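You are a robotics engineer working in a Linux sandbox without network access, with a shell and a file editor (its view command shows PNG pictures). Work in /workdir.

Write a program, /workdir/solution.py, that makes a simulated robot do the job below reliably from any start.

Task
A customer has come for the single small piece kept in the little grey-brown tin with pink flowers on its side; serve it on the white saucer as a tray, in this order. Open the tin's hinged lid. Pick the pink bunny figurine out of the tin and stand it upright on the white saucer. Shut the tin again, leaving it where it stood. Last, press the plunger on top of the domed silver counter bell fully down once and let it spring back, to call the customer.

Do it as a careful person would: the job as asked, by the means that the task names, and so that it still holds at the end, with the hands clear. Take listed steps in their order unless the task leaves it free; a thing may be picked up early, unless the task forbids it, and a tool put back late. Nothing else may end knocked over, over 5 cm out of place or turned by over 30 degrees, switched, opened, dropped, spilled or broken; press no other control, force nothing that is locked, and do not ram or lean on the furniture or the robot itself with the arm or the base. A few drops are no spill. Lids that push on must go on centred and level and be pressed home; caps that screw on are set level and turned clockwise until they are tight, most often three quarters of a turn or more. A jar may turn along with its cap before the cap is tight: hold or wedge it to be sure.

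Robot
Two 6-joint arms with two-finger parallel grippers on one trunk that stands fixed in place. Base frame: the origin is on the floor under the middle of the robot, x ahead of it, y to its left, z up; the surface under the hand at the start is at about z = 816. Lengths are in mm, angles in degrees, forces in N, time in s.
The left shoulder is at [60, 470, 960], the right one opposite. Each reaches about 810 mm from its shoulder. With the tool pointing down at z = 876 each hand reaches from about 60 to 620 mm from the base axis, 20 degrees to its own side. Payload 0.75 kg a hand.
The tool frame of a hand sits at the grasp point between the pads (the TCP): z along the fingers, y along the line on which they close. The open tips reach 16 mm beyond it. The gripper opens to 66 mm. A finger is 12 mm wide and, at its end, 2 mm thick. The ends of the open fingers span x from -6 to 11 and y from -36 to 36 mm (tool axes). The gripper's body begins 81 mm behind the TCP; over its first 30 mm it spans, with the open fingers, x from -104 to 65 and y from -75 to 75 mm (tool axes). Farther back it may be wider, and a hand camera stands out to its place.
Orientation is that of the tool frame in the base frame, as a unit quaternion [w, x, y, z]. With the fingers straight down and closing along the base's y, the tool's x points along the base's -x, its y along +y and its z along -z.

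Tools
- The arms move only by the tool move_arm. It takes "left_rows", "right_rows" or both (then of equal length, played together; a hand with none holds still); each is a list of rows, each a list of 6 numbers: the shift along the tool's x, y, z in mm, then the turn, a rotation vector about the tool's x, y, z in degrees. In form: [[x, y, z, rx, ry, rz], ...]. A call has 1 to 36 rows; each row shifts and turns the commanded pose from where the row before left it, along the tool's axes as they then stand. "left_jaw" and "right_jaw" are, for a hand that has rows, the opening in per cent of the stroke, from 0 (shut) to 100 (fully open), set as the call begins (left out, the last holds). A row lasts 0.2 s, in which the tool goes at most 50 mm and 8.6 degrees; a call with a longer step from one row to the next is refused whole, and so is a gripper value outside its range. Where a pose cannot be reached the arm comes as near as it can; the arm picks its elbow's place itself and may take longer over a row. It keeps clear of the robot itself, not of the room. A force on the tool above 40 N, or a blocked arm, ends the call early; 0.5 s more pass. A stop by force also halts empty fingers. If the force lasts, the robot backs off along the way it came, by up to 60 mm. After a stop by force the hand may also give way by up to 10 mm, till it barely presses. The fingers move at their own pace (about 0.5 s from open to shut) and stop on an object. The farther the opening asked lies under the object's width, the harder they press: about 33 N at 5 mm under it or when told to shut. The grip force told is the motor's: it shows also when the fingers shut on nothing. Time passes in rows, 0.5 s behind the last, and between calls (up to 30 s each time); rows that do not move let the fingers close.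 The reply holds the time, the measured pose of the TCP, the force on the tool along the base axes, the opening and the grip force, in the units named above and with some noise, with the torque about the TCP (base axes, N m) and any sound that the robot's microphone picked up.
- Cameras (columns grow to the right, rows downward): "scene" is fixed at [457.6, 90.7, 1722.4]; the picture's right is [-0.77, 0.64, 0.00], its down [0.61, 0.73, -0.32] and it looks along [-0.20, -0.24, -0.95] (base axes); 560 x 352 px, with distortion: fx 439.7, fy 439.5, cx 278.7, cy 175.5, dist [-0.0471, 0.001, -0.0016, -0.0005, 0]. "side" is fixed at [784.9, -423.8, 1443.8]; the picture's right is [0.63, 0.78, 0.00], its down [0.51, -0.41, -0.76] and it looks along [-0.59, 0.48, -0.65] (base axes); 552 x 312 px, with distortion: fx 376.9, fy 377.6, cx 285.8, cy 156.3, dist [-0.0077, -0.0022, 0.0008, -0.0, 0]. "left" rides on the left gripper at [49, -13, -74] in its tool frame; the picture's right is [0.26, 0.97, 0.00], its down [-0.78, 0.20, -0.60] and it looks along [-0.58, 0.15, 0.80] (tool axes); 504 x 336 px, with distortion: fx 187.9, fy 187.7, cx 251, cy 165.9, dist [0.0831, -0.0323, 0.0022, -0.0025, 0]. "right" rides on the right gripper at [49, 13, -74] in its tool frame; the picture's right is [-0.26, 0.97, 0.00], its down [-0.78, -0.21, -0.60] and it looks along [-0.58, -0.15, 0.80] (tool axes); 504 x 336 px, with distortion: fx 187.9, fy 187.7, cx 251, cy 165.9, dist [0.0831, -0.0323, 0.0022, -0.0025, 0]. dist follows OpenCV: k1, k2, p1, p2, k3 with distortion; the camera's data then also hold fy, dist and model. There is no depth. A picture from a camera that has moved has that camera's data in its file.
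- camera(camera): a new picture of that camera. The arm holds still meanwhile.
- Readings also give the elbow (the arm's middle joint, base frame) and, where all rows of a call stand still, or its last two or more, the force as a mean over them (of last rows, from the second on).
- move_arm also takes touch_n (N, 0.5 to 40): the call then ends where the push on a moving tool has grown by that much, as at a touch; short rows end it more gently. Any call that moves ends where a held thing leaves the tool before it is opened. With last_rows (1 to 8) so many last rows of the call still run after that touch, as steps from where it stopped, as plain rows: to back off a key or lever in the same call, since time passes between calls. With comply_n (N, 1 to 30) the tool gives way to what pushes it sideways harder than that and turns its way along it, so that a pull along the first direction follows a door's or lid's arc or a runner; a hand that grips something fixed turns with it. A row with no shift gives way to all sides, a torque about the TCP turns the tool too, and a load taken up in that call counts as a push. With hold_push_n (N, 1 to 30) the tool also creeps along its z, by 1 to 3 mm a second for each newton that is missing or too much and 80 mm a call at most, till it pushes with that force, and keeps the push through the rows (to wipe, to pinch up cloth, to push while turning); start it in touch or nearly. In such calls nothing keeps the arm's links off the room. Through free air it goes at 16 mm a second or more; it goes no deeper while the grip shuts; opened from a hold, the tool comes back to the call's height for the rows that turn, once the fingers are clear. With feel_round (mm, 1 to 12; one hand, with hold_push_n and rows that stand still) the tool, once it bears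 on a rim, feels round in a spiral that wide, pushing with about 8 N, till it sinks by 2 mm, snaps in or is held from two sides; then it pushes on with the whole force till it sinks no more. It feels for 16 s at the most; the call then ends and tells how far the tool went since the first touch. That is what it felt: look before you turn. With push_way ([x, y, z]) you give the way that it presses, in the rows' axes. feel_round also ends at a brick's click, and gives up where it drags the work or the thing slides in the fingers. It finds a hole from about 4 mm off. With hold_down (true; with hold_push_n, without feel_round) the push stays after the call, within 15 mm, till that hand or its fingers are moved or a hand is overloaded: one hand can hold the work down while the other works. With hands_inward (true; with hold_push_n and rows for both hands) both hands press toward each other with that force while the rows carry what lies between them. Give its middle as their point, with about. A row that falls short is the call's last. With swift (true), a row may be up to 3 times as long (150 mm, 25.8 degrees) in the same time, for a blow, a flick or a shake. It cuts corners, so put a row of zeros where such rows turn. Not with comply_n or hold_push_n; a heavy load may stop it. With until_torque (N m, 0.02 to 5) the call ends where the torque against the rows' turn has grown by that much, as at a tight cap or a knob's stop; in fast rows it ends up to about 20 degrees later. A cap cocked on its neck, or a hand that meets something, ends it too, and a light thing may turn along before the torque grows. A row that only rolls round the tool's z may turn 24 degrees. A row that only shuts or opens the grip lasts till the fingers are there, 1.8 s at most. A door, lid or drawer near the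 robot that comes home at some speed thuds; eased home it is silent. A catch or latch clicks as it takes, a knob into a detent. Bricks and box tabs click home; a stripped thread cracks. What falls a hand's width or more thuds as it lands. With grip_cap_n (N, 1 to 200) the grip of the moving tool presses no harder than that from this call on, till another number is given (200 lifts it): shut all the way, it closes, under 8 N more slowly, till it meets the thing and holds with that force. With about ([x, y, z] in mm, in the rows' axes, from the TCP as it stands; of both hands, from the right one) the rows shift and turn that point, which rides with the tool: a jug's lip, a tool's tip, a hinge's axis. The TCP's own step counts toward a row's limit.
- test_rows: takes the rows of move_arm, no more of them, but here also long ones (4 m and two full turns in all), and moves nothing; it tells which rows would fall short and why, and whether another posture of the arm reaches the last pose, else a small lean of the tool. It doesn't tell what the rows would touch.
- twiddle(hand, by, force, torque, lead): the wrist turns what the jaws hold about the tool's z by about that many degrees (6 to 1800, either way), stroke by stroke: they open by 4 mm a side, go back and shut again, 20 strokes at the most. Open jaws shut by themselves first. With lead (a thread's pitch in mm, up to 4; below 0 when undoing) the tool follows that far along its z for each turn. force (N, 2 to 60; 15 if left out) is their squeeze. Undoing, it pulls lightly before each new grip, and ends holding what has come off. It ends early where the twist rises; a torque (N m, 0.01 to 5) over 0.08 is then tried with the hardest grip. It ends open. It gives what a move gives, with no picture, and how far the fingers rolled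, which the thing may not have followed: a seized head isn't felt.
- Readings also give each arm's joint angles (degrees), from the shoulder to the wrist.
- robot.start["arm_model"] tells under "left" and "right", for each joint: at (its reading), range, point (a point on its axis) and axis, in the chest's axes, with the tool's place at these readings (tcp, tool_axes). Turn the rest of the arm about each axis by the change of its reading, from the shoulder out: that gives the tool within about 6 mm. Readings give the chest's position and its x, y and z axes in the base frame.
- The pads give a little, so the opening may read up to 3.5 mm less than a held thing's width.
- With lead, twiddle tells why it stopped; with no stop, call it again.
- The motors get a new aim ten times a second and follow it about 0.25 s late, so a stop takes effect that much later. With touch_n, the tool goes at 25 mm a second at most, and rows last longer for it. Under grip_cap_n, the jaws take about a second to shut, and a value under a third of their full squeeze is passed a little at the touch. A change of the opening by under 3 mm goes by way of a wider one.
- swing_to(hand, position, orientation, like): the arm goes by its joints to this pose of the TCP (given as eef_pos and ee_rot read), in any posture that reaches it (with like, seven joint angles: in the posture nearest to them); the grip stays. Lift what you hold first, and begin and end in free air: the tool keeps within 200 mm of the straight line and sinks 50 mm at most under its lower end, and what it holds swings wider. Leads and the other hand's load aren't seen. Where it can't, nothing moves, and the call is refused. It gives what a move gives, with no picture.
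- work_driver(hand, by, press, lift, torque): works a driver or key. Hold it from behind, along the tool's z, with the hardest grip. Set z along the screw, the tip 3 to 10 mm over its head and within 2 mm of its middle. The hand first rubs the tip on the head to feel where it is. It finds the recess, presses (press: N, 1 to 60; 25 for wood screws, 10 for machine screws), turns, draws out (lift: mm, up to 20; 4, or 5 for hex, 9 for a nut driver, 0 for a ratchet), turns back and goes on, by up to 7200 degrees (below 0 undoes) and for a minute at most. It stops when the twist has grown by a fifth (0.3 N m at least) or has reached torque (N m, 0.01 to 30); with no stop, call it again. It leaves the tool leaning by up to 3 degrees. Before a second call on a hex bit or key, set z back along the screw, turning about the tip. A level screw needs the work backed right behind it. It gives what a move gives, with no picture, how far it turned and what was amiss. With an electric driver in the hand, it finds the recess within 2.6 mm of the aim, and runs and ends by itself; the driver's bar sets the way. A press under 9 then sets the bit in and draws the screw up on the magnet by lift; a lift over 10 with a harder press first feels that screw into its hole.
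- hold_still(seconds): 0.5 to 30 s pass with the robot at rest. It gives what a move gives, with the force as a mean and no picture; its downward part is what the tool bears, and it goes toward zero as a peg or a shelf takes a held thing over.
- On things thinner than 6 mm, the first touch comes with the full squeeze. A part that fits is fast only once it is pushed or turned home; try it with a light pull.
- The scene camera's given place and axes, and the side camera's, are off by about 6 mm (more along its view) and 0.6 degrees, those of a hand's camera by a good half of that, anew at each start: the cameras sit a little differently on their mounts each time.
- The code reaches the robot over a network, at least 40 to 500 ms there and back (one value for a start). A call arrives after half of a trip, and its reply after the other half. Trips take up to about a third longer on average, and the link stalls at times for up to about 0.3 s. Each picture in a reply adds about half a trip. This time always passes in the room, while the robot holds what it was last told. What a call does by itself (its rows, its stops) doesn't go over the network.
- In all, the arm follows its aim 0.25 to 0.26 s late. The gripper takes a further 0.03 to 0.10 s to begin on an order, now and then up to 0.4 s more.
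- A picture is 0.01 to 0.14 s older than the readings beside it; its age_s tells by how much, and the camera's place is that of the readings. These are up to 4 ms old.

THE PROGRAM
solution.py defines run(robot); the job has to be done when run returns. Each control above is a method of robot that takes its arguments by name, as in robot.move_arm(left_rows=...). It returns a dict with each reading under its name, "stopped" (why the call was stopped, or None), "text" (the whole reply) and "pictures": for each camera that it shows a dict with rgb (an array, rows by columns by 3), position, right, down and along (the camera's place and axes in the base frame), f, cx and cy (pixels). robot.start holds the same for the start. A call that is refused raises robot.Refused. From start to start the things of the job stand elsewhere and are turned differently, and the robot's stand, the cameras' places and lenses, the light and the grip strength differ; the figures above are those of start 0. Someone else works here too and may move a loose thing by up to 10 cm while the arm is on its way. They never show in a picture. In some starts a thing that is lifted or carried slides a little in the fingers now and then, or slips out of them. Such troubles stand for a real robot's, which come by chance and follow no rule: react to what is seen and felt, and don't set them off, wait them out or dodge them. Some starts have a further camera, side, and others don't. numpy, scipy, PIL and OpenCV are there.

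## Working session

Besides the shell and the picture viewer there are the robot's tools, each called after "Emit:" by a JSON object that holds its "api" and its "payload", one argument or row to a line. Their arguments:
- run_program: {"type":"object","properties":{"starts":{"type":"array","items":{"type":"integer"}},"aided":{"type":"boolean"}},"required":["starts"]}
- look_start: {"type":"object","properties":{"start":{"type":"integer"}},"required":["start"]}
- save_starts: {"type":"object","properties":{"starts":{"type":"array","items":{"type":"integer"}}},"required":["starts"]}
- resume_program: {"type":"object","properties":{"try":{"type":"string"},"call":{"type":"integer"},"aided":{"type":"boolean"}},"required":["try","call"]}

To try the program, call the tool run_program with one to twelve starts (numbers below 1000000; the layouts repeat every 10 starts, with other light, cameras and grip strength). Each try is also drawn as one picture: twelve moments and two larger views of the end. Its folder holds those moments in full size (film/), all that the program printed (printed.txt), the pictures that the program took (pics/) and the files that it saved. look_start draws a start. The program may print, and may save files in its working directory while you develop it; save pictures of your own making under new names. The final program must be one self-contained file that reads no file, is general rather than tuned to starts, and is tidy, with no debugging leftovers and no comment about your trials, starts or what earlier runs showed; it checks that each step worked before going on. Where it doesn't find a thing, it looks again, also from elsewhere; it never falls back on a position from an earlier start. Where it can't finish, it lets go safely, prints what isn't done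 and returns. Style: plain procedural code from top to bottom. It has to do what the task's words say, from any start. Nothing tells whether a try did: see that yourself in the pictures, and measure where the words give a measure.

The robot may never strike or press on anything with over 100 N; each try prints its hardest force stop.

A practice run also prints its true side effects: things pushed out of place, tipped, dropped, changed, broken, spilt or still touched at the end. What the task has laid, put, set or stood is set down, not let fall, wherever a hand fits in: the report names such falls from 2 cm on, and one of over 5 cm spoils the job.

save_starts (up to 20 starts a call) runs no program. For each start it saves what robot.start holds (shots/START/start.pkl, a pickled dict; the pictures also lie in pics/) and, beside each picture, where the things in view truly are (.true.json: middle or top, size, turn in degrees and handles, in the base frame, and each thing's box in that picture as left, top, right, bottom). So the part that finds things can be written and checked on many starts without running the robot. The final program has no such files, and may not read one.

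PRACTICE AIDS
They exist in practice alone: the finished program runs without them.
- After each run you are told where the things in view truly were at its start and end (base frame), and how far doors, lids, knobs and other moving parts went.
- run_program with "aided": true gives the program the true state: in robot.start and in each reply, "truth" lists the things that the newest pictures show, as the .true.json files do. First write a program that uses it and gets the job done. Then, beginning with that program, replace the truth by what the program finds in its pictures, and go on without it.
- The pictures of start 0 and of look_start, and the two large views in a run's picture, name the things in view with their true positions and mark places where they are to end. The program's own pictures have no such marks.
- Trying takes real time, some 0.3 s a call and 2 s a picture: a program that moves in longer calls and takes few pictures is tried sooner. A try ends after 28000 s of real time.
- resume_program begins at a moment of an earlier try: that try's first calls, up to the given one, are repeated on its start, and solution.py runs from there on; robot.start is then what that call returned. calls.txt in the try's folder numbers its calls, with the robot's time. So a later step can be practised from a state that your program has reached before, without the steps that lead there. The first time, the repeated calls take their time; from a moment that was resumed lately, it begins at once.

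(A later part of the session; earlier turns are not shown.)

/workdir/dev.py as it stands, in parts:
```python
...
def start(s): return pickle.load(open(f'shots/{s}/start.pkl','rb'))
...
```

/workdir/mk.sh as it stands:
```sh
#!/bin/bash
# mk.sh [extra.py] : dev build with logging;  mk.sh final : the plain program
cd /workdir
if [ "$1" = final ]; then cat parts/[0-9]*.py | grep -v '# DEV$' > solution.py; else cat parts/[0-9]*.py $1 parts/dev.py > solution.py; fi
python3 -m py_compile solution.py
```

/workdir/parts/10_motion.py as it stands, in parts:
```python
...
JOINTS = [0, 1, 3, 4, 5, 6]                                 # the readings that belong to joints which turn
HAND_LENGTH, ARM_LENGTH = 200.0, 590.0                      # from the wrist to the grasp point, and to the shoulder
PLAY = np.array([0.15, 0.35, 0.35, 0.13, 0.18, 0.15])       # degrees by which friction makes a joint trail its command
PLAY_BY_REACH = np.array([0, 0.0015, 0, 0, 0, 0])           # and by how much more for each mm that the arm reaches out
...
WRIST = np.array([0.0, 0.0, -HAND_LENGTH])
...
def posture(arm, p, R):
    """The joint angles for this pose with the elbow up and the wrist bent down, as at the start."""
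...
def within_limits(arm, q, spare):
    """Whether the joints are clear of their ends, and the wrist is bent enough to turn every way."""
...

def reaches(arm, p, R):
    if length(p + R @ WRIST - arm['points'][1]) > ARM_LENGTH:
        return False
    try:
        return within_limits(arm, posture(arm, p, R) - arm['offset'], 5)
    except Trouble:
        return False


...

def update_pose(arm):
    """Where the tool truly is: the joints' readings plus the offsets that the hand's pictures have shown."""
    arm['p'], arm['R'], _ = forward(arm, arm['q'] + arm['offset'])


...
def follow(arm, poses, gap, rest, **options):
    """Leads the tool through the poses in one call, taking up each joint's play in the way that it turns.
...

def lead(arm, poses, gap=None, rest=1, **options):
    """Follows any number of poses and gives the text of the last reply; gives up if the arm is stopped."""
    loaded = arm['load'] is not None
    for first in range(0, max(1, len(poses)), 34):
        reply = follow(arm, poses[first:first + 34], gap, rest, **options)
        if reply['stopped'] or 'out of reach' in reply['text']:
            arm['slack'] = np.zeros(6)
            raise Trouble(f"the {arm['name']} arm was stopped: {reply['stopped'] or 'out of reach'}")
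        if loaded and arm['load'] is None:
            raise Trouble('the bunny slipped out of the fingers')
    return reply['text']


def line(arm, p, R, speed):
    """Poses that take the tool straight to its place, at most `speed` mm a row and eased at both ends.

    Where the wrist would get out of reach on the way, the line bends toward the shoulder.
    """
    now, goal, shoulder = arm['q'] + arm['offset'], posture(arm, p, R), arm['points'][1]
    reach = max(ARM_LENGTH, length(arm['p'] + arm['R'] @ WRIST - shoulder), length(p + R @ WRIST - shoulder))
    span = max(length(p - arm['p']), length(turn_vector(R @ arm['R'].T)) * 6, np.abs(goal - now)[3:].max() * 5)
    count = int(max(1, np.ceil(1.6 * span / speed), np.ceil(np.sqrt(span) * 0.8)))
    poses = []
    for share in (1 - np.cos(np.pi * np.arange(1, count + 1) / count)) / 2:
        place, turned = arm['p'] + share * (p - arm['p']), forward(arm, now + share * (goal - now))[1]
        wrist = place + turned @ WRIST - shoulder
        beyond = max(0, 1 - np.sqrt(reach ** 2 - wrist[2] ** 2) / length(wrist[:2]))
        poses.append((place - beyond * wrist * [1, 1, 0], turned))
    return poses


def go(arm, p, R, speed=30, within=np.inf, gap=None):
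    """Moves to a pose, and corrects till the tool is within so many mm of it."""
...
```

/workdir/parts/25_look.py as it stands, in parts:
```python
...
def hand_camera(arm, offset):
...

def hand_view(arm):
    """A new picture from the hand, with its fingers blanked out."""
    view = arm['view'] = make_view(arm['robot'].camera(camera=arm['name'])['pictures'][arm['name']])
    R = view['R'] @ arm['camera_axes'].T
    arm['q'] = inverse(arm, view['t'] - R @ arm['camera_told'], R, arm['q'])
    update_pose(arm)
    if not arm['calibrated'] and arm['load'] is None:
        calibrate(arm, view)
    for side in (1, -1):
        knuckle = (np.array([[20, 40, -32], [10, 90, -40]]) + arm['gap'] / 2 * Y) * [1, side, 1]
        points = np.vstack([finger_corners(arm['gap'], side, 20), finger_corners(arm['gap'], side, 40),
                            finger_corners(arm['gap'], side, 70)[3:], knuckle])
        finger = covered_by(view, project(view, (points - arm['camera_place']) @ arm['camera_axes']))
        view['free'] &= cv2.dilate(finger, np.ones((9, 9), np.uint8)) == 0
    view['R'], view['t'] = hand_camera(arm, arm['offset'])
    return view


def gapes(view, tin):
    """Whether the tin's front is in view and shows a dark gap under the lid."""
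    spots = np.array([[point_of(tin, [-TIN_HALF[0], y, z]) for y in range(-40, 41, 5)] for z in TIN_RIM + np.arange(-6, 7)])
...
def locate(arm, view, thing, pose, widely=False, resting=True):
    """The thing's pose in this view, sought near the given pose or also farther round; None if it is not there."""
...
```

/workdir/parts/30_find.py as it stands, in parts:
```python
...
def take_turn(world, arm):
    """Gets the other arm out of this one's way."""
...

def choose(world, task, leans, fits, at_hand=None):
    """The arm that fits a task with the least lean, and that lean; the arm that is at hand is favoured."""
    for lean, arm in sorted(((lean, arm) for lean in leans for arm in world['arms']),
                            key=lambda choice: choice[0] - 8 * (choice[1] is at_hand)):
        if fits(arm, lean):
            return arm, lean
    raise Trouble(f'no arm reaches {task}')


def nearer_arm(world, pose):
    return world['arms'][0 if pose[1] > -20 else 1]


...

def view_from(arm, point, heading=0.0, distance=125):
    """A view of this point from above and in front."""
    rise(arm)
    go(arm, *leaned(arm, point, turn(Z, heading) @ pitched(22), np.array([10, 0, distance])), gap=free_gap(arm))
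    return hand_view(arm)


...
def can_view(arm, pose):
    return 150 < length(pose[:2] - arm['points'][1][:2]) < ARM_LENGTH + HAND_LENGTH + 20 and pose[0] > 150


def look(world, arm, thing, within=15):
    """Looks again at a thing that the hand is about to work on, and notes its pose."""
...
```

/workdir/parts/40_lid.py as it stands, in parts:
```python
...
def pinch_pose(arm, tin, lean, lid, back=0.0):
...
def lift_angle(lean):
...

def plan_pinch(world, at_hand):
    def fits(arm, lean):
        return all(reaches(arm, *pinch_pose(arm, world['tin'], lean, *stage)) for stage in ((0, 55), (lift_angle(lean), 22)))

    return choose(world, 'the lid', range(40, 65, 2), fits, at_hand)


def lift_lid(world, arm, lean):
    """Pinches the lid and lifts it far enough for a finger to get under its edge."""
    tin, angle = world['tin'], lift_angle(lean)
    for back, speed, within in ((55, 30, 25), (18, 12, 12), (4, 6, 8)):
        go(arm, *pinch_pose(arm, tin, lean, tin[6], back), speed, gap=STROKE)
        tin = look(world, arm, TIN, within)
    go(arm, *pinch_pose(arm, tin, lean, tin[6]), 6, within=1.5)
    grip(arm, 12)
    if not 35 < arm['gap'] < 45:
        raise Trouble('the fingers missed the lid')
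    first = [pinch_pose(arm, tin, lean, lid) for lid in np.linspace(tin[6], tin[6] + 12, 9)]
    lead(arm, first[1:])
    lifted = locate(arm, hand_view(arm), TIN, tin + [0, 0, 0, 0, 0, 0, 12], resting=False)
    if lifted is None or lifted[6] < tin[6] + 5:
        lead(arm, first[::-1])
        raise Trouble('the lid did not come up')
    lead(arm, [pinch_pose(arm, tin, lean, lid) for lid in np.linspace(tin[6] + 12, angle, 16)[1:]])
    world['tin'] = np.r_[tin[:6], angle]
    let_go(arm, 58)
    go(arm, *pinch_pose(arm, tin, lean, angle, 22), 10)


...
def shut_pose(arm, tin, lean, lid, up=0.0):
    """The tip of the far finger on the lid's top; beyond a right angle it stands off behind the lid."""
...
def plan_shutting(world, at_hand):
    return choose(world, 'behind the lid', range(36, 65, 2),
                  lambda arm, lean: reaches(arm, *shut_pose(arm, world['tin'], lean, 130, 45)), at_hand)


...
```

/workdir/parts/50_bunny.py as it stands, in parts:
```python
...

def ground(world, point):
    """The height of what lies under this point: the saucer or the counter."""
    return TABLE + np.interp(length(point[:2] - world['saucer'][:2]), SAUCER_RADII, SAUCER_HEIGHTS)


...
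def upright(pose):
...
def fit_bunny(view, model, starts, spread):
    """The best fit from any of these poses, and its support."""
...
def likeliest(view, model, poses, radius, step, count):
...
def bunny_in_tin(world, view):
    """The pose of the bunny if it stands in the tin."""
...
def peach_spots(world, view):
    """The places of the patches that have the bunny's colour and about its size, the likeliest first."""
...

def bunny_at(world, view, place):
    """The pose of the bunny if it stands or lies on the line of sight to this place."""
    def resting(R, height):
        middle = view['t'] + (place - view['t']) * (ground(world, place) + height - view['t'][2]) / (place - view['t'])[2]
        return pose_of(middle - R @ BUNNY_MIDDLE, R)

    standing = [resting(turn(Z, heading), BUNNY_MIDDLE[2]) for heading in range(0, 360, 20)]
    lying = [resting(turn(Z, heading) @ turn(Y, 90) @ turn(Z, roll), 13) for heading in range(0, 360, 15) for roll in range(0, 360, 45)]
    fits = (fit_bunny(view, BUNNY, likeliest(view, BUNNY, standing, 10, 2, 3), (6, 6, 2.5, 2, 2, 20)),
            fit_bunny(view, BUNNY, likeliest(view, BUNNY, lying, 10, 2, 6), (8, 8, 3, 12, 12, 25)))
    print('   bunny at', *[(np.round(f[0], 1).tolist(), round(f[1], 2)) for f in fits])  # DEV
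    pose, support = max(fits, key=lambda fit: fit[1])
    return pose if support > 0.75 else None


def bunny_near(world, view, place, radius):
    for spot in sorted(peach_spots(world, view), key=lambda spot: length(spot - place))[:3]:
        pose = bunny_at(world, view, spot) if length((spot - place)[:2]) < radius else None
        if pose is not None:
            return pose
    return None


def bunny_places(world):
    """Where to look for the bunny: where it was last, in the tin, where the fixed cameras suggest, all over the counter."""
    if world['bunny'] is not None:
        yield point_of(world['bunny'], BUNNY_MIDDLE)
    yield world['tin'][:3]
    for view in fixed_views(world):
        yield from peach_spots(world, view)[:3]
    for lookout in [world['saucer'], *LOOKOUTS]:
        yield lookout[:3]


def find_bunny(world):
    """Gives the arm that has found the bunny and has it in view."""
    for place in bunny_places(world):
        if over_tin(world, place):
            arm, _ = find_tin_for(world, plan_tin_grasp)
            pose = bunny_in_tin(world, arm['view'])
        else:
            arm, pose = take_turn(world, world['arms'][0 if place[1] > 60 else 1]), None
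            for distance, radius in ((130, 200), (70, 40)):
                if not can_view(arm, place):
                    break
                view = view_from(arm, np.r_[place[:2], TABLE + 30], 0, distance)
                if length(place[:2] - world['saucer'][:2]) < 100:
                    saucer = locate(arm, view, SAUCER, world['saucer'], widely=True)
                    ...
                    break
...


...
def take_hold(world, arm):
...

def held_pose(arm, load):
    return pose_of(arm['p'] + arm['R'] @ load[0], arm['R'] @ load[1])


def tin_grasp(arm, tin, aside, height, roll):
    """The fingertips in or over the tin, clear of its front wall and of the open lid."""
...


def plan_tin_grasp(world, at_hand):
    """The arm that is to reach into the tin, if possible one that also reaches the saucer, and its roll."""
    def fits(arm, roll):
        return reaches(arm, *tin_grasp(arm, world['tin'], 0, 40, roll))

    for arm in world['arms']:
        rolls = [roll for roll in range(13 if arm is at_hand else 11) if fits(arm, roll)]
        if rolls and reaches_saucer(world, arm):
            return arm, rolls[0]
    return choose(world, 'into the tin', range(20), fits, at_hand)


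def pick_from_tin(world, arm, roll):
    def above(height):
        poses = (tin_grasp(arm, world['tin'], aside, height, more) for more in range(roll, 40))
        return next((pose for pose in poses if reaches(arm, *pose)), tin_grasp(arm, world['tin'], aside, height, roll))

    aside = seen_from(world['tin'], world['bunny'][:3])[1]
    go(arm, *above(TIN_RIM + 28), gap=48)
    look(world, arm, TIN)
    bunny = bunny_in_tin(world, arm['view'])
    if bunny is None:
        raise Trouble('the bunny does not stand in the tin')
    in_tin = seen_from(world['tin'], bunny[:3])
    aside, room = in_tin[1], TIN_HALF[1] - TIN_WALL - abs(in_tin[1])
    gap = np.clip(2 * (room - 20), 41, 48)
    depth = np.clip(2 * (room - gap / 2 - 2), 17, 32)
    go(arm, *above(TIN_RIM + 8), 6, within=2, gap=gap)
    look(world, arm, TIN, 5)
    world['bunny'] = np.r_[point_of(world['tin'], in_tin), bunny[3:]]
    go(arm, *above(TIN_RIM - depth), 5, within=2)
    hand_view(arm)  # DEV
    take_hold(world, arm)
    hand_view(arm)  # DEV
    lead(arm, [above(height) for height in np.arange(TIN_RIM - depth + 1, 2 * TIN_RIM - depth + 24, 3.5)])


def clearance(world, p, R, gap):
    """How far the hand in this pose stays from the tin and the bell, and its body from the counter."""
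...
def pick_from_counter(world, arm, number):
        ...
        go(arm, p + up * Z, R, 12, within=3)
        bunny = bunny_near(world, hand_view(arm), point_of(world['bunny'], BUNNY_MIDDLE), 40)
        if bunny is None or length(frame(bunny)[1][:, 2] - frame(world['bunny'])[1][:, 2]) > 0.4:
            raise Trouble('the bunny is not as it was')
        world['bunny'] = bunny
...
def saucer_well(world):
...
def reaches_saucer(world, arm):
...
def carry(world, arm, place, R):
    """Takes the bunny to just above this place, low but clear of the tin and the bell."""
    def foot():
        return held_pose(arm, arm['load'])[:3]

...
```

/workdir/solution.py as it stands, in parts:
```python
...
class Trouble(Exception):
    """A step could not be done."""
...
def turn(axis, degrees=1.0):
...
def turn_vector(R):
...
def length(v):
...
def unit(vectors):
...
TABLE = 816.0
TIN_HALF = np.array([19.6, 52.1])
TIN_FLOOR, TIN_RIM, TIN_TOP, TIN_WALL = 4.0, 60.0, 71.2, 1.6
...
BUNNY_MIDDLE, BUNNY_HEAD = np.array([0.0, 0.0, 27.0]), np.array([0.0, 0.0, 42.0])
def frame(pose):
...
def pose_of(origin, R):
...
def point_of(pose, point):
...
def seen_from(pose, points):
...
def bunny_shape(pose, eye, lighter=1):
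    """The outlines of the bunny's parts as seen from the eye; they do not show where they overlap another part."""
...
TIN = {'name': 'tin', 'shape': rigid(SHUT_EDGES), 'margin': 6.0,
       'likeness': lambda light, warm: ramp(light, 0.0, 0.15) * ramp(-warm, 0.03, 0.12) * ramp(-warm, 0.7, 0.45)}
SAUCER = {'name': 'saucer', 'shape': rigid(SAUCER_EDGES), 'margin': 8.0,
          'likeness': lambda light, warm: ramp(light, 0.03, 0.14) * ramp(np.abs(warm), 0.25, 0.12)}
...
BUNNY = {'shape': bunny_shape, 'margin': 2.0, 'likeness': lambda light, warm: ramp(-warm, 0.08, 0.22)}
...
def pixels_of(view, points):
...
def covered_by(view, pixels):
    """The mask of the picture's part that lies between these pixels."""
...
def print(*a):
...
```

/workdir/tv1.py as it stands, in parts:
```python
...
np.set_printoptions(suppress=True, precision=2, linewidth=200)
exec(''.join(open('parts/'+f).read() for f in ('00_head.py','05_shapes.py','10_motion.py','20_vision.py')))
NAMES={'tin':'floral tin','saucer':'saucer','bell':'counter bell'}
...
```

```bash
cd /workdir && grep -B1 -h 'seen saucer.*support 0.[78]' runs/01[45]_start{7,21,29}/log.txt | cut -c1-110; python3 show.py 015:29 53-66 1.0 3; cp viz/a.png viz/b.png;  python3 show.py 015:21 68-72,86-99 1.0 3; python3 -c "
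import cv2,numpy as np
a,b=cv2.imread('viz/a.png'),cv2.imread('viz/b.png'); cv2.imwrite('viz/a.png',np.vstack([b,a]))"
```

```text
84 PIC right lid 98.7 tin 524,47,846/-87.0/0 bunny 409,-200,881/-87.0/2 saucer 424,-185,826 bell 480,220,839 -
   seen saucer [ 423.1 -174.5  816.     0.    -0.    -0.     0. ] support 0.85 offset [-0.3  0.3  0.   1.4  0.
--
86 PIC right lid 98.7 tin 524,47,846/-87.0/0 bunny 425,-187,865/-87.0/3 saucer 424,-185,826 bell 480,220,839 -
   seen saucer [ 422.6 -174.7  815.8   -0.    -0.     0.1    0. ] support 0.77 offset [-0.5  0.1  0.1  1.8  0.
--
86 PIC right lid 98.5 tin 469,51,846/-92.0/0 bunny 409,-246,881/-89.0/2 saucer 409,-228,826 bell 430,220,839 -
   seen saucer [ 411.4 -227.3  816.    -0.     0.     0.     0. ] support 0.77 offset [-0.7  0.   0.4  0.7 -0.
--
88 PIC right lid 98.5 tin 469,51,846/-92.0/0 bunny 408,-228,863/-88.0/1 saucer 409,-228,826 bell 430,220,839 -
   seen saucer [ 410.9 -226.5  816.    -0.     0.     0.     0. ] support 0.85 offset [-0.7 -0.   0.5  0.7 -0.
--
51 PIC right lid 99.1 tin 468,-2,846/-91.0/0 bunny 422,-257,880/-93.0/1 saucer 421,-254,826 bell 430,170,839 -
   seen saucer [ 420.4 -254.8  816.    -0.1   -0.     0.     0. ] support 0.80 offset [-0.7 -0.2  0.2  1.5  0.
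--
53 PIC right lid 99.1 tin 468,-2,846/-91.0/0 bunny 419,-253,865/-92.0/0 saucer 421,-254,826 bell 430,170,839 -
   seen saucer [ 419.3 -254.7  816.2   -0.1    0.    -0.     0. ] support 0.75 offset [-0.7 -0.3  0.4  1.5 -0.
```

View /workdir/viz/a.png

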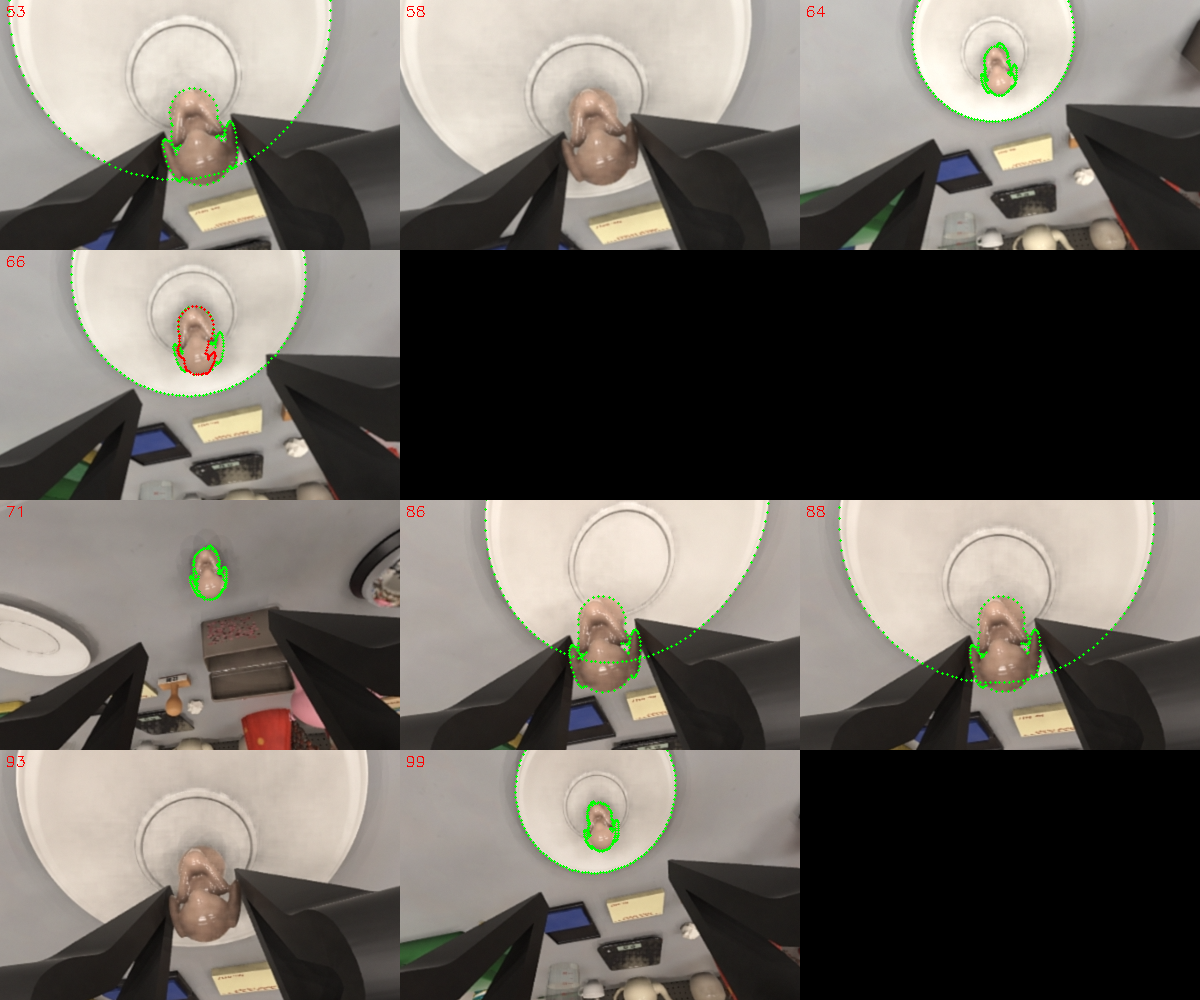

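```bash
cd /workdir && cat > ed.py <<'EOF'
def sub(f,a,b,n=1):
    s=open('parts/'+f).read(); assert s.count(a)>=1,(f,a); open('parts/'+f,'w').write(s.replace(a,b) if n==0 else s.replace(a,b,n))
def between(f,a,b,new):
    s=open('parts/'+f).read(); i=s.index(a); j=s.index(b,i) if b else len(s); open('parts/'+f,'w').write(s[:i]+new+s[j:])
EOF
python3 - <<'EOF'
from ed import *
sub('10_motion.py',"HAND_LENGTH, ARM_LENGTH = 200.0, 590.0                      # from the wrist to the grasp point, and to the shoulder\n",
"HAND_LENGTH = 200.0                                         # from the wrist to the grasp point\nEASY_REACH, REACH, FULL_REACH = 565.0, 580.0, 598.0         # of the wrist; near the full one, friction reads as a great force\n")
between('10_motion.py','def reaches(','def update_pose(','''def stretch_of(arm, p, R):
    return length(p + R @ WRIST - arm['points'][1])


def reaches(arm, p, R, reach=REACH):
    try:
        return stretch_of(arm, p, R) <= reach and within_limits(arm, posture(arm, p, R) - arm['offset'], 5)
    except Trouble:
        return False


def leaned(arm, point, R, held=np.zeros(3)):
    """The pose that puts the tool's point `held` at this point, leaning from R no more than the reach asks."""
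    axis = unit(np.cross(point - arm['points'][1], Z))
    for reach in (EASY_REACH, FULL_REACH):
        for lean in sorted(range(-40, 62, 2), key=abs):
            tilted = turn(axis, lean) @ R
            if tilted[2, 2] < -0.3 and reaches(arm, point - tilted @ held, tilted, reach):
                return point - tilted @ held, tilted
    raise Trouble(f"the {arm['name']} arm does not reach {np.round(point)}")


''')
sub('10_motion.py',"    reach = max(ARM_LENGTH, length(arm['p'] + arm['R'] @ WRIST - shoulder), length(p + R @ WRIST - shoulder))\n",
 "    reach = max(EASY_REACH, stretch_of(arm, arm['p'], arm['R']), stretch_of(arm, p, R))\n")
between('10_motion.py','def lead(','def line(','''def lead(arm, poses, gap=None, rest=1, **options):
    """Follows any number of poses and gives the text of the replies.

    It gives up if the arm is stopped, but goes on a few times where the arm is so stretched that friction may do that.
    """
    loaded, texts, stops = arm['load'] is not None, '', 0
    while True:
        reply = follow(arm, poses[:34], gap, rest, **options)
        texts, passed = texts + reply['text'], 34
        if loaded and arm['load'] is None:
            raise Trouble('the bunny slipped out of the fingers')
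        if reply['stopped'] or 'out of reach' in reply['text']:
            arm['slack'], stops = np.zeros(6), stops + 1
            if not (poses and reply['stopped'] and stops < 4 and stretch_of(arm, arm['p'], arm['R']) > EASY_REACH):
                raise Trouble(f"the {arm['name']} arm was stopped: {reply['stopped'] or 'out of reach'}")
            passed = np.argmin([length(p - arm['p']) + length(turn_vector(R @ arm['R'].T)) for p, R in poses[:34]])
        poses = poses[passed:]
        if not poses:
            return texts


''')
between('30_find.py','def choose(','def nearer_arm(','''def choose(world, task, leans, poses, at_hand):
    """The arm that reaches poses(arm, lean) with the least lean, and that lean; the arm that is at hand is favoured."""
    choices = sorted(((lean, arm) for lean in leans for arm in world['arms']), key=lambda c: c[0] - 8 * (c[1] is at_hand))
    for reach in (REACH, (REACH + FULL_REACH) / 2, FULL_REACH):
        for lean, arm in choices:
            if all(reaches(arm, *pose, reach) for pose in poses(arm, lean)):
                return arm, lean
    raise Trouble(f'no arm reaches {task}')


''')
sub('30_find.py',"< ARM_LENGTH + HAND_LENGTH + 20","< FULL_REACH + HAND_LENGTH")
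sub('30_find.py','''def view_from(arm, point, heading=0.0, distance=125):''','''def view_from(arm, point, heading=0.0):''')
sub('30_find.py',"np.array([10, 0, distance])","np.array([10, 0, 125])")
between('40_lid.py','def plan_pinch(','def lift_lid(','''def plan_pinch(world, at_hand):
    def poses(arm, lean):
        return [pinch_pose(arm, world['tin'], lean, *stage) for stage in ((0, 55), (lift_angle(lean), 22))]

    return choose(world, 'the lid', range(40, 63, 2), poses, at_hand)


''')
sub('40_lid.py',"""    return choose(world, 'behind the lid', range(36, 65, 2),
                  lambda arm, lean: reaches(arm, *shut_pose(arm, world['tin'], lean, 130, 45)), at_hand)""",
"""    return choose(world, 'behind the lid', range(36, 63, 2), lambda arm, lean: [shut_pose(arm, world['tin'], lean, 130, 45)], at_hand)""")
sub('40_lid.py',"""    if lifted is None or lifted[6] < tin[6] + 5:
        lead(arm, first[::-1])
        raise Trouble('the lid did not come up')""","""    if lifted is None or length(lifted[3:5]) > 6:
        lead(arm, first[::-1])
        raise Trouble('the tin came up with its lid')""")

sub('25_look.py',"""    view['R'], view['t'] = hand_camera(arm, arm['offset'])
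    return view""","""    view['R'], view['t'] = hand_camera(arm, arm['offset'])
    view['between fingers'] = view['free'].copy()
    if arm['load'] is not None:
        outline = bunny_shape(held_pose(arm), view['t'])[0][:, 0]
        view['free'] &= cv2.dilate(covered_by(view, pixels_of(view, outline)), np.ones((15, 15), np.uint8)) == 0
    return view""")
sub('25_look.py','''"""A new picture from the hand, with its fingers blanked out."""''','''"""A new picture from the hand, with its fingers and what they hold blanked out."""''')
sub('25_look.py','def hand_view(','''def held_pose(arm):
    return pose_of(arm['p'] + arm['R'] @ arm['load'][0], arm['R'] @ arm['load'][1])


def hand_view(''')
between('50_bunny.py','def held_pose(','def tin_grasp(','')
sub('50_bunny.py',"held_pose(arm, arm['load'])","held_pose(arm)",0)

between('50_bunny.py','def bunny_at(','def bunny_places(','''def bunny_readings(world, view, place):
    """The poses, standing or lying, in which the bunny may be seen on the line of sight to this place."""
    def resting(R, height):
        middle = view['t'] + (place - view['t']) * (ground(world, place) + height - view['t'][2]) / (place - view['t'])[2]
        return pose_of(middle - R @ BUNNY_MIDDLE, R)

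    standing = [resting(turn(Z, heading), BUNNY_MIDDLE[2]) for heading in range(0, 360, 20)]
    lying = [resting(turn(Z, heading) @ turn(Y, 90) @ turn(Z, roll), 13) for heading in range(0, 360, 15) for roll in range(0, 360, 45)]
    fits = [fit_bunny(view, BUNNY, [pose], STANDING_SPREAD) for pose in likeliest(view, BUNNY, standing, 10, 2, 4)]
    fits += [fit_bunny(view, BUNNY, [pose], LYING_SPREAD) for pose in likeliest(view, BUNNY, lying, 10, 2, 8)]
    print('   bunny at', *[(np.round(f[0], 1).tolist(), round(f[1], 2)) for f in (max(fits[:4], key=lambda f: f[1]), max(fits[4:], key=lambda f: f[1]))])  # DEV
    return [fit for fit in fits if fit[1] > 0.7]


def bunny_again(view, pose):
    """The bunny's pose in a further view, and its support."""
    starts = [pose] + likeliest(view, BUNNY, [pose], 16, 2, 1)
    return fit_bunny(view, BUNNY, starts, STANDING_SPREAD if upright(pose) else LYING_SPREAD)


def bunny_near(world, arm, place):
    """The bunny's pose if it is near this place; from one side alone it may look the same standing and lying."""
    def view_at(point, heading):
        view = view_from(arm, np.r_[point[:2], TABLE + 30], heading)
        if length(point[:2] - world['saucer'][:2]) < 100:
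            saucer = locate(arm, view, SAUCER, world['saucer'], widely=True)
            world['saucer'] = world['saucer'] if saucer is None else saucer
        return view

    first = view_at(place, 0)
    for spot in sorted(peach_spots(world, first), key=lambda spot: length(spot - place))[:3]:
        readings = bunny_readings(world, first, spot) if length((spot - place)[:2]) < 200 and can_view(arm, spot) else []
        if readings:
            second = view_at(spot, -45 * arm['side'])
            fits = [(*bunny_again(second, pose), support) for pose, support in readings]
            pose, support, _ = max(fits, key=lambda fit: fit[1] + fit[2])
            print('   both', np.round(pose, 1), [(int(upright(f[0])), round(f[2], 2), round(f[1], 2)) for f in fits])  # DEV
            if support > 0.72:
                return pose
    return None


''')
between('50_bunny.py',"        else:\n            arm, pose = take_turn","        if pose is not None:\n            world['bunny']",'''        else:
            arm = take_turn(world, world['arms'][0 if place[1] > 60 else 1])
            pose = bunny_near(world, arm, place) if can_view(arm, place) else None
''')
sub('50_bunny.py','def ground(','''STANDING_SPREAD, LYING_SPREAD = (6, 6, 2.5, 2, 2, 20), (8, 8, 3, 12, 12, 25)


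def ground(''')
sub('50_bunny.py',"""        bunny = bunny_near(world, hand_view(arm), point_of(world['bunny'], BUNNY_MIDDLE), 40)
        if bunny is None or length(frame(bunny)[1][:, 2] - frame(world['bunny'])[1][:, 2]) > 0.4:
""","""        bunny, support = bunny_again(hand_view(arm), world['bunny'])
        print('   again', np.round(bunny, 1), 'support %.2f' % support)  # DEV
        if support < 0.7:
""")
between('50_bunny.py','def plan_tin_grasp(','def clearance(','''def plan_tin_grasp(world, at_hand):
    """The arm that is to reach into the tin, if possible one that also reaches the saucer, and its roll."""
    def poses(arm, roll):
        return [tin_grasp(arm, world['tin'], 0, 32, roll)]

    for arm in world['arms']:
        for roll in range(14 if arm is at_hand else 12):
            if reaches_saucer(world, arm) and reaches(arm, *poses(arm, roll)[0]):
                return arm, roll
    return choose(world, 'into the tin', range(16), poses, at_hand)


def pick_from_tin(world, arm, roll):
    def above(height):
        return tin_grasp(arm, world['tin'], aside, height, np.interp(height, (32, top), (roll, top_roll)))

    aside, top = seen_from(world['tin'], world['bunny'][:3])[1], 2 * TIN_RIM - 8
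    top_roll = next((more for more in range(roll, 35) if reaches(arm, *tin_grasp(arm, world['tin'], aside, top, more), EASY_REACH + 5)), 35)
    go(arm, *above(TIN_RIM + 28), gap=46)
    look(world, arm, TIN)
    bunny = bunny_in_tin(world, arm['view'])
    if bunny is None:
        raise Trouble('the bunny does not stand in the tin')
    in_tin = seen_from(world['tin'], bunny[:3])
    aside, room = in_tin[1], TIN_HALF[1] - TIN_WALL - abs(in_tin[1])
    gap = np.clip(2 * (room - 20), 41, 46)
    depth = np.clip((room - gap / 2 - 4) / np.tan(np.radians(26.5 + roll)) - gap / 2 * np.radians(roll), 18, 32)
    go(arm, *above(TIN_RIM + 8), 6, within=2, gap=gap)
    look(world, arm, TIN, 5)
    world['bunny'] = np.r_[point_of(world['tin'], in_tin), bunny[3:]]
    go(arm, *above(TIN_RIM - depth), 5, within=2.5)
    hand_view(arm)  # DEV
    take_hold(world, arm)
    hand_view(arm)  # DEV
    lead(arm, [above(height) for height in np.arange(TIN_RIM - depth + 1, 2 * TIN_RIM - depth + 24, 3.5)])


''')
sub('50_bunny.py',"""    pose = held_pose(arm)
    starts =""","""    pose, view = held_pose(arm), dict(view, free=view['between fingers'])
    starts =""")
EOF
cat > drop.py <<'EOF'


_set_down = set_down
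DROPPED = []
def set_down(world, arm, spot):
    if DROPPED or spot is not None: return _set_down(world, arm, spot)
    DROPPED.append(1)
    rng = np.random.default_rng(int(abs(arm['robot'].start['left_eef_pos'][0] * 1000 + arm['robot'].start['right_ft_force'][0] * 1e5 + np.asarray(arm['robot'].start['pictures']['scene']['rgb']).sum())))
    share = rng.choice([0.55, 0.6, 0.75, 1.0])
    place = world['tin'][:3] * (1 - share) + share * saucer_well(world) + [-20, 0, 15]
    carry(world, arm, place, arm['R'])
    go(arm, arm['p'], turn(turn(Z, rng.uniform(0, 360)) @ X, 18) @ arm['R'], 10)
    print('DROP', place)
    follow(arm, [], 50, 3, grip_cap_n=200); arm['load'] = None
    world['bunny'] = pose_of(arm['p'] - BUNNY_MIDDLE, np.eye(3))
    raise Trouble('dropped on purpose')
EOF
./mk.sh drop.py; grep -n ARM_LENGTH solution.py
```

```text
(no output)
```

Emit:
{"api": "run_program", "payload": {
  "starts": [30,35,33,46],
  "aided": true
}}

```text
start 30: the program ran to its end; ended at 308 s after 117 calls; force stops 0; side effects: none; picture: runs/016_start30/film.png
truly, at the start (base frame, mm): floral tin lid middle [420.0, -50.0, 884.0], turned to -0.0 degrees (shut 0.0, open 100.0); saucer middle [326.0, -228.0, 826.0], turned 171.0 degrees; bell plunger middle [380.0, 120.0, 873.0], slid to -0.0 (shut 0.0, open 6.0); counter bell middle [380.0, 120.0, 839.0], turned -90.0 degrees; floral tin middle [419.0, -50.0, 846.0], turned -90.0 degrees; rubber price stamp middle [540.0, -190.0, 855.0], turned -90.0 degrees; pad of price tickets middle [555.0, -300.0, 821.0], turned -90.0 degrees; tag drawer middle [397.0, 42.0, 706.0], slid to 0.0 (shut 0.0, open 340.0); ink pad middle [544.0, -445.0, 823.0], turned -90.0 degrees; dip dish middle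 [580.0, -70.0, 831.0], turned -90.0 degrees; piggy bank middle [618.0, 104.0, 874.0], turned -70.0 degrees; ball of wrapping paper middle [680.0, -184.0, 830.0]; ink pad lid middle [616.0, -445.0, 819.0], turned to 180.0 degrees (shut 0.0, open 180.0)
truly, at the end (base frame, mm): floral tin lid middle [422.0, -52.0, 884.0], turned to -0.0 degrees (shut 0.0, open 100.0); pink bunny figurine middle [328.0, -224.0, 850.0], turned 137.0 degrees; saucer middle [326.0, -229.0, 826.0], turned 169.0 degrees; bell plunger middle [380.0, 120.0, 873.0], slid to -0.0 (shut 0.0, open 6.0); ink pad middle [544.0, -445.0, 823.0], turned -90.0 degrees; sponge middle [560.0, -570.0, 832.0]; cloth drawer middle [397.0, -562.0, 706.0], slid to 0.0 (shut 0.0, open 340.0); pad of price tickets middle [555.0, -300.0, 821.0], turned -90.0 degrees; ink pad lid middle [616.0, -445.0, 819.0], turned to 180.0 degrees (shut 0.0, open 180.0); counter bell middle [380.0, 120.0, 839.0], turned -90.0 degrees
truly, parts that move: floral tin lid turns from 0 (shut) to 100 (open) degrees: -0 at the start, -0 to 98.6 on the way, -0 at the end; bell plunger slides from 0 (shut) to 6 (open) mm: -0 at the start, -0 to 6 on the way, -0 at the end; tag drawer slides from 0 (shut) to 340 (open) mm: 0 at the start, 0 to 0 on the way, 0 at the end; ink pad lid turns from 0 (shut) to 180 (open) degrees: 180 at the start, 180 to 180 on the way, 180 at the end; cloth drawer slides from 0 (shut) to 340 (open) mm: 0 at the start, 0 to 0 on the way, 0 at the end; kitchen scale tare button slides from 0 (shut) to 2 (open) mm: -0 at the start, -0 to -0 on the way, -0 at the end
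47 Trouble: dropped on purpose.

start 35: the program ran to its end; ended at 540 s after 179 calls; force stops 0; side effects: none; picture: runs/016_start35/film.png
truly, at the start (base frame, mm): floral tin lid middle [470.0, 0.0, 884.0], turned to -0.0 degrees (shut 0.0, open 100.0); saucer middle [418.0, -221.0, 826.0], turned 168.0 degrees; bell plunger middle [430.0, 170.0, 873.0], slid to -0.0 (shut 0.0, open 6.0); floral tin middle [469.0, 0.0, 846.0], turned -90.0 degrees; counter bell middle [430.0, 170.0, 839.0], turned -90.0 degrees; rubber price stamp middle [590.0, -140.0, 855.0], turned -90.0 degrees; pad of price tickets middle [605.0, -250.0, 821.0], turned -90.0 degrees; dip dish middle [630.0, -20.0, 831.0], turned -90.0 degrees; tag drawer middle [447.0, 92.0, 706.0], slid to 0.0 (shut 0.0, open 340.0); piggy bank middle [668.0, 154.0, 874.0], turned -70.0 degrees; ink pad middle [594.0, -395.0, 823.0], turned -90.0 degrees; ball of wrapping paper middle [730.0, -134.0, 830.0]; coin middle [722.0, -35.0, 817.0], turned 50.0 degrees
truly, at the end (base frame, mm): floral tin lid middle [469.0, 1.0, 884.0], turned to -0.0 degrees (shut 0.0, open 100.0); pink bunny figurine middle [419.0, -225.0, 850.0], turned -49.0 degrees; saucer middle [419.0, -227.0, 826.0], turned 171.0 degrees; bell plunger middle [430.0, 170.0, 873.0], slid to -0.0 (shut 0.0, open 6.0); cloth drawer middle [447.0, -512.0, 706.0], slid to 0.0 (shut 0.0, open 340.0); counter bell middle [430.0, 170.0, 839.0], turned -90.0 degrees; ink pad middle [594.0, -395.0, 823.0], turned -90.0 degrees; sponge middle [610.0, -520.0, 832.0]
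truly, parts that move: floral tin lid turns from 0 (shut) to 100 (open) degrees: -0 at the start, -0 to 98.4 on the way, -0 at the end; bell plunger slides from 0 (shut) to 6 (open) mm: -0 at the start, -0 to 6 on the way, -0 at the end; tag drawer slides from 0 (shut) to 340 (open) mm: 0 at the start, 0 to 0 on the way, 0 at the end; cloth drawer slides from 0 (shut) to 340 (open) mm: 0 at the start, 0 to 0 on the way, 0 at the end; ink pad lid turns from 0 (shut) to 180 (open) degrees: 180 at the start, 180 to 180 on the way, 180 at the end; kitchen scale tare button slides from 0 (shut) to 2 (open) mm: -0 at the start, -0 to -0 on the way, -0 at the end
48 Trouble: dropped on purpose.

start 33: the program ran to its end; ended at 456 s after 167 calls; force stops 0; side effects: none; picture: runs/016_start33/film.png
truly, at the start (base frame, mm): floral tin lid middle [420.0, 0.0, 884.0], turned to -0.0 degrees (shut 0.0, open 100.0); saucer middle [367.0, -286.0, 826.0], turned 123.0 degrees; bell plunger middle [380.0, 170.0, 873.0], slid to -0.0 (shut 0.0, open 6.0); counter bell middle [380.0, 170.0, 839.0], turned -90.0 degrees; floral tin middle [419.0, 0.0, 846.0], turned -90.0 degrees; rubber price stamp middle [540.0, -140.0, 855.0], turned -90.0 degrees; pad of price tickets middle [555.0, -250.0, 821.0], turned -90.0 degrees; dip dish middle [580.0, -20.0, 831.0], turned -90.0 degrees; piggy bank middle [618.0, 154.0, 874.0], turned -70.0 degrees; tag drawer middle [397.0, 92.0, 706.0], slid to 0.0 (shut 0.0, open 340.0); ink pad middle [544.0, -395.0, 823.0], turned -90.0 degrees; ball of wrapping paper middle [680.0, -134.0, 830.0]; coin middle [672.0, -35.0, 817.0], turned 50.0 degrees; coin middle [685.0, 30.0, 817.0], turned -90.0 degrees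; coin middle [700.0, -5.0, 817.0], turned -20.0 degrees; ink pad lid middle [616.0, -395.0, 819.0], turned to 180.0 degrees (shut 0.0, open 180.0)
truly, at the end (base frame, mm): floral tin lid middle [417.0, 0.0, 884.0], turned to -0.0 degrees (shut 0.0, open 100.0); pink bunny figurine middle [355.0, -373.0, 850.0], turned -74.0 degrees; saucer middle [360.0, -371.0, 826.0], turned 124.0 degrees; bell plunger middle [379.0, 170.0, 873.0], slid to -0.0 (shut 0.0, open 6.0); sponge middle [560.0, -520.0, 832.0]; ink pad middle [544.0, -395.0, 823.0], turned -90.0 degrees; cloth drawer middle [397.0, -512.0, 706.0], slid to 0.0 (shut 0.0, open 340.0); counter bell middle [379.0, 170.0, 839.0], turned -90.0 degrees; ink pad lid middle [616.0, -395.0, 819.0], turned to 180.0 degrees (shut 0.0, open 180.0); pad of price tickets middle [555.0, -250.0, 821.0], turned -90.0 degrees
truly, parts that move: floral tin lid turns from 0 (shut) to 100 (open) degrees: -0 at the start, -0 to 98 on the way, -0 at the end; bell plunger slides from 0 (shut) to 6 (open) mm: -0 at the start, -0 to 6 on the way, -0 at the end; tag drawer slides from 0 (shut) to 340 (open) mm: 0 at the start, 0 to 0 on the way, 0 at the end; ink pad lid turns from 0 (shut) to 180 (open) degrees: 180 at the start, 180 to 180 on the way, 180 at the end; cloth drawer slides from 0 (shut) to 340 (open) mm: 0 at the start, 0 to 0 on the way, 0 at the end; cash box lid turns from 0 (shut) to 100 (open) degrees: -0 at the start, -0 to -0 on the way, -0 at the end; kitchen scale tare button slides from 0 (shut) to 2 (open) mm: -0 at the start, -0 to -0 on the way, -0 at the end
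52 Trouble: dropped on purpose.
65 Trouble: the bunny is not as it was.
85 Trouble: the bunny slipped out of the fingers.
113 Trouble: the saucer is not where it was.

start 46: the program ran to its end; ended at 1082 s after 472 calls; force stops 0; side effects: pink bunny tipped; picture: runs/016_start46/film.png
truly, at the start (base frame, mm): floral tin lid middle [420.0, 50.0, 884.0], turned to -0.0 degrees (shut 0.0, open 100.0); saucer middle [388.0, -282.0, 826.0], turned 58.0 degrees; bell plunger middle [380.0, 220.0, 873.0], slid to -0.0 (shut 0.0, open 6.0); counter bell middle [380.0, 220.0, 839.0], turned -90.0 degrees; floral tin middle [419.0, 50.0, 846.0], turned -90.0 degrees; rubber price stamp middle [540.0, -90.0, 855.0], turned -90.0 degrees; pad of price tickets middle [555.0, -200.0, 821.0], turned -90.0 degrees; dip dish middle [580.0, 30.0, 831.0], turned -90.0 degrees; piggy bank middle [618.0, 204.0, 874.0], turned -70.0 degrees; tag drawer middle [397.0, 142.0, 706.0], slid to 0.0 (shut 0.0, open 340.0); ink pad middle [544.0, -345.0, 823.0], turned -90.0 degrees; ball of wrapping paper middle [680.0, -84.0, 830.0]; coin middle [672.0, 15.0, 817.0], turned 50.0 degrees; ink pad lid middle [616.0, -345.0, 819.0], turned to 180.0 degrees (shut 0.0, open 180.0); coin middle [685.0, 80.0, 817.0], turned -90.0 degrees; coin middle [700.0, 45.0, 817.0], turned -20.0 degrees
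truly, at the end (base frame, mm): floral tin lid middle [451.0, 53.0, 894.0], turned to 99.1 degrees (shut 0.0, open 100.0); pink bunny figurine middle [394.0, -275.0, 834.0], turned -58.0 degrees; saucer middle [394.0, -277.0, 826.0], turned 67.0 degrees; bell plunger middle [380.0, 220.0, 873.0], slid to -0.0 (shut 0.0, open 6.0); counter bell middle [380.0, 220.0, 839.0], turned -90.0 degrees; sponge middle [560.0, -470.0, 832.0]; cloth drawer middle [397.0, -462.0, 706.0], slid to 0.0 (shut 0.0, open 340.0); ink pad middle [544.0, -345.0, 823.0], turned -90.0 degrees; cash box catch middle [519.0, -742.0, 854.0], turned to 0.0 degrees (shut 0.0, open 90.0); cash box lid middle [608.0, -670.0, 888.0], turned to -0.0 degrees (shut 0.0, open 100.0); ink pad lid middle [616.0, -345.0, 819.0], turned to 180.0 degrees (shut 0.0, open 180.0)
truly, parts that move: floral tin lid turns from 0 (shut) to 100 (open) degrees: -0 at the start, -0 to 99.1 on the way, 99.1 at the end; bell plunger slides from 0 (shut) to 6 (open) mm: -0 at the start, -0 to -0 on the way, -0 at the end; tag drawer slides from 0 (shut) to 340 (open) mm: 0 at the start, 0 to 0 on the way, 0 at the end; ink pad lid turns from 0 (shut) to 180 (open) degrees: 180 at the start, 180 to 180 on the way, 180 at the end; cloth drawer slides from 0 (shut) to 340 (open) mm: 0 at the start, 0 to 0 on the way, 0 at the end; cash box catch turns from 0 (shut) to 90 (open) degrees: 0 at the start, 0 to 0 on the way, 0 at the end; cash box lid turns from 0 (shut) to 100 (open) degrees: -0 at the start, -0 to -0 on the way, -0 at the end; kitchen scale tare button slides from 0 (shut) to 2 (open) mm: -0 at the start, -0 to -0 on the way, -0 at the end
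79 Trouble: dropped on purpose.
470 Not done: standing the bunny on the saucer, shutting the tin, ringing the bell.
```

```bash
cd /workdir && f(){ ./lg.sh 016 $1 $2 $3 | grep -E 'Trouble|==|DROP|bunny [0-9]+,|saucer [0-9]+,|held|both|again' | sed -E 's/\[\(.*//; s/ support//' | cut -c1-125; }; echo 33; f 33 50 135; echo 46; f 46 78 150; python3 show.py 016:46 82-112 0.9 5
```

```text
33
DROP [370.4 -155.2 834.3]
Trouble: dropped on purpose.
60 PIC right lid 98.0 tin 417,1,846/-89.0/0 bunny 338,-195,830/107.0/96 saucer 367,-286,826 bell 380,170,839 plunger -0.0
 both [318.7 -203.7 829.3 -29.2 85.3 117.6 0 ] 
 again [320.2 -202.8 828.3 -29 88.4 131.6 0 ] 0.65
Trouble: the bunny is not as it was.
 both [318.9 -204 829.4 -31.1 83.3 133.4 0 ] 
78 PIC right saucer 360,-371,826
 again [320.2 -203.1 827.8 -28.1 78.7 132.5 0 ] 0.73
 again [321.2 -201.9 824.4 -23 61.2 132.1 0 ] 0.85
84 PIC right bunny 335,-192,830/111.0/96
85 r t226 9 [359.1 -188.7 868.9] F [3 1 4.] gap 0.0 7.2 stopped in row 5 (right hand): the held thing left the tool; the comm
Trouble: the bunny slipped out of the fingers.
93 PIC right bunny 330,-181,830/97.0/98
 both [362.2 -178.4 828.6 18.8 -91.4 206.7 0 ] 
 again [365.3 -176.2 828.4 17.3 -91.9 210.1 0 ] 0.92
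 again [364.9 -175.8 828.4 17.6 -91.7 209.6 0 ] 0.94
106 PIC right bunny 330,-184,830/99.0/97
113 PIC right bunny 370,-290,879/-59.0/1
Trouble: the saucer is not where it was.
118 PIC right bunny 322,-288,956/-65.0/44
120 PIC right bunny 314,-373,958/-65.0/44
123 PIC right bunny 360,-377,879/-73.0/2
 held [369.2 -373.5 850.3 -0.5 0.2 3.6 0 ] -> [372.2 -374 851.4 -1.5 1 16.2 0 ] 0.85
125 PIC right bunny 358,-372,864/-74.0/0
 held [370.3 -367.6 836.8 0.1 -0.4 15.8 0 ] -> [371.1 -367.9 836.5 -0 -1 15.5 0 ] 0.91
130 PIC right bunny 355,-373,850/-74.0/0
46
DROP [387.6 -147.4 834.5]
Trouble: dropped on purpose.
87 PIC right lid 99.1 tin 421,52,846/-89.0/0 bunny 352,-190,828/-37.0/91 saucer 388,-282,826 bell 380,220,839 plunger -0.0
 both [373.6 -170.4 828.8 69.7 -57.6 3.3 0 ] 
 again [372.6 -171.3 828.9 67.8 -56 5 0 ] 0.97
 again [371.8 -170.8 829.1 68.9 -56.2 4.8 0 ] 1.00
96 PIC right saucer 387,-280,832
98 PIC right bunny 353,-192,829/-43.0/94 saucer 391,-275,833
101 PIC right bunny 398,-277,862/-61.0/93 saucer 393,-277,826
 held [422.3 -266.4 862.8 39.5 -78.6 -21.6 0 ] -> [423.6 -269.5 863.7 33.5 -84.2 -30.7 0 ] 0.98
103 PIC right bunny 391,-274,848/-53.0/93
 held [414.3 -262.8 849.4 45.5 -78.2 -22.3 0 ] -> [414.3 -262.8 848.6 44.5 -77.5 -23.6 0 ] 0.98
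108 PIC right bunny 393,-275,835/-52.0/93
114 PIC right bunny 394,-276,834/-57.0/91
 both [418.5 -263.2 834.7 44.9 -74.5 -15.5 0 ] 
 again [418.7 -263.6 835.1 43.6 -74.1 -17.2 0 ] 1.00
 again [418.9 -263.7 835.3 44.3 -75 -16.9 0 ] 1.00
128 PIC right bunny 392,-274,861/-57.0/91
 held [417.6 -261.5 863 43.5 -75.5 -17.6 0 ] -> [417.3 -261.9 862.7 42.8 -76.2 -18.7 0 ] 1.00
130 PIC right bunny 392,-276,846/-57.0/90
 held [417.2 -263.3 847.1 43.6 -75.4 -18 0 ] -> [417.7 -262.8 846.8 45.2 -76.4 -20 0 ] 0.98
136 PIC right bunny 394,-275,834/-57.0/91
142 PIC right bunny 395,-274,834/-62.0/86
 both [419.4 -261 833.5 43 -72.2 -18 0 ] 
 again [419.8 -261.9 833.1 41.1 -71.8 -18.6 0 ] 0.99
 again [419.6 -261.6 833.2 41.8 -71.9 -18.8 0 ] 0.99
```

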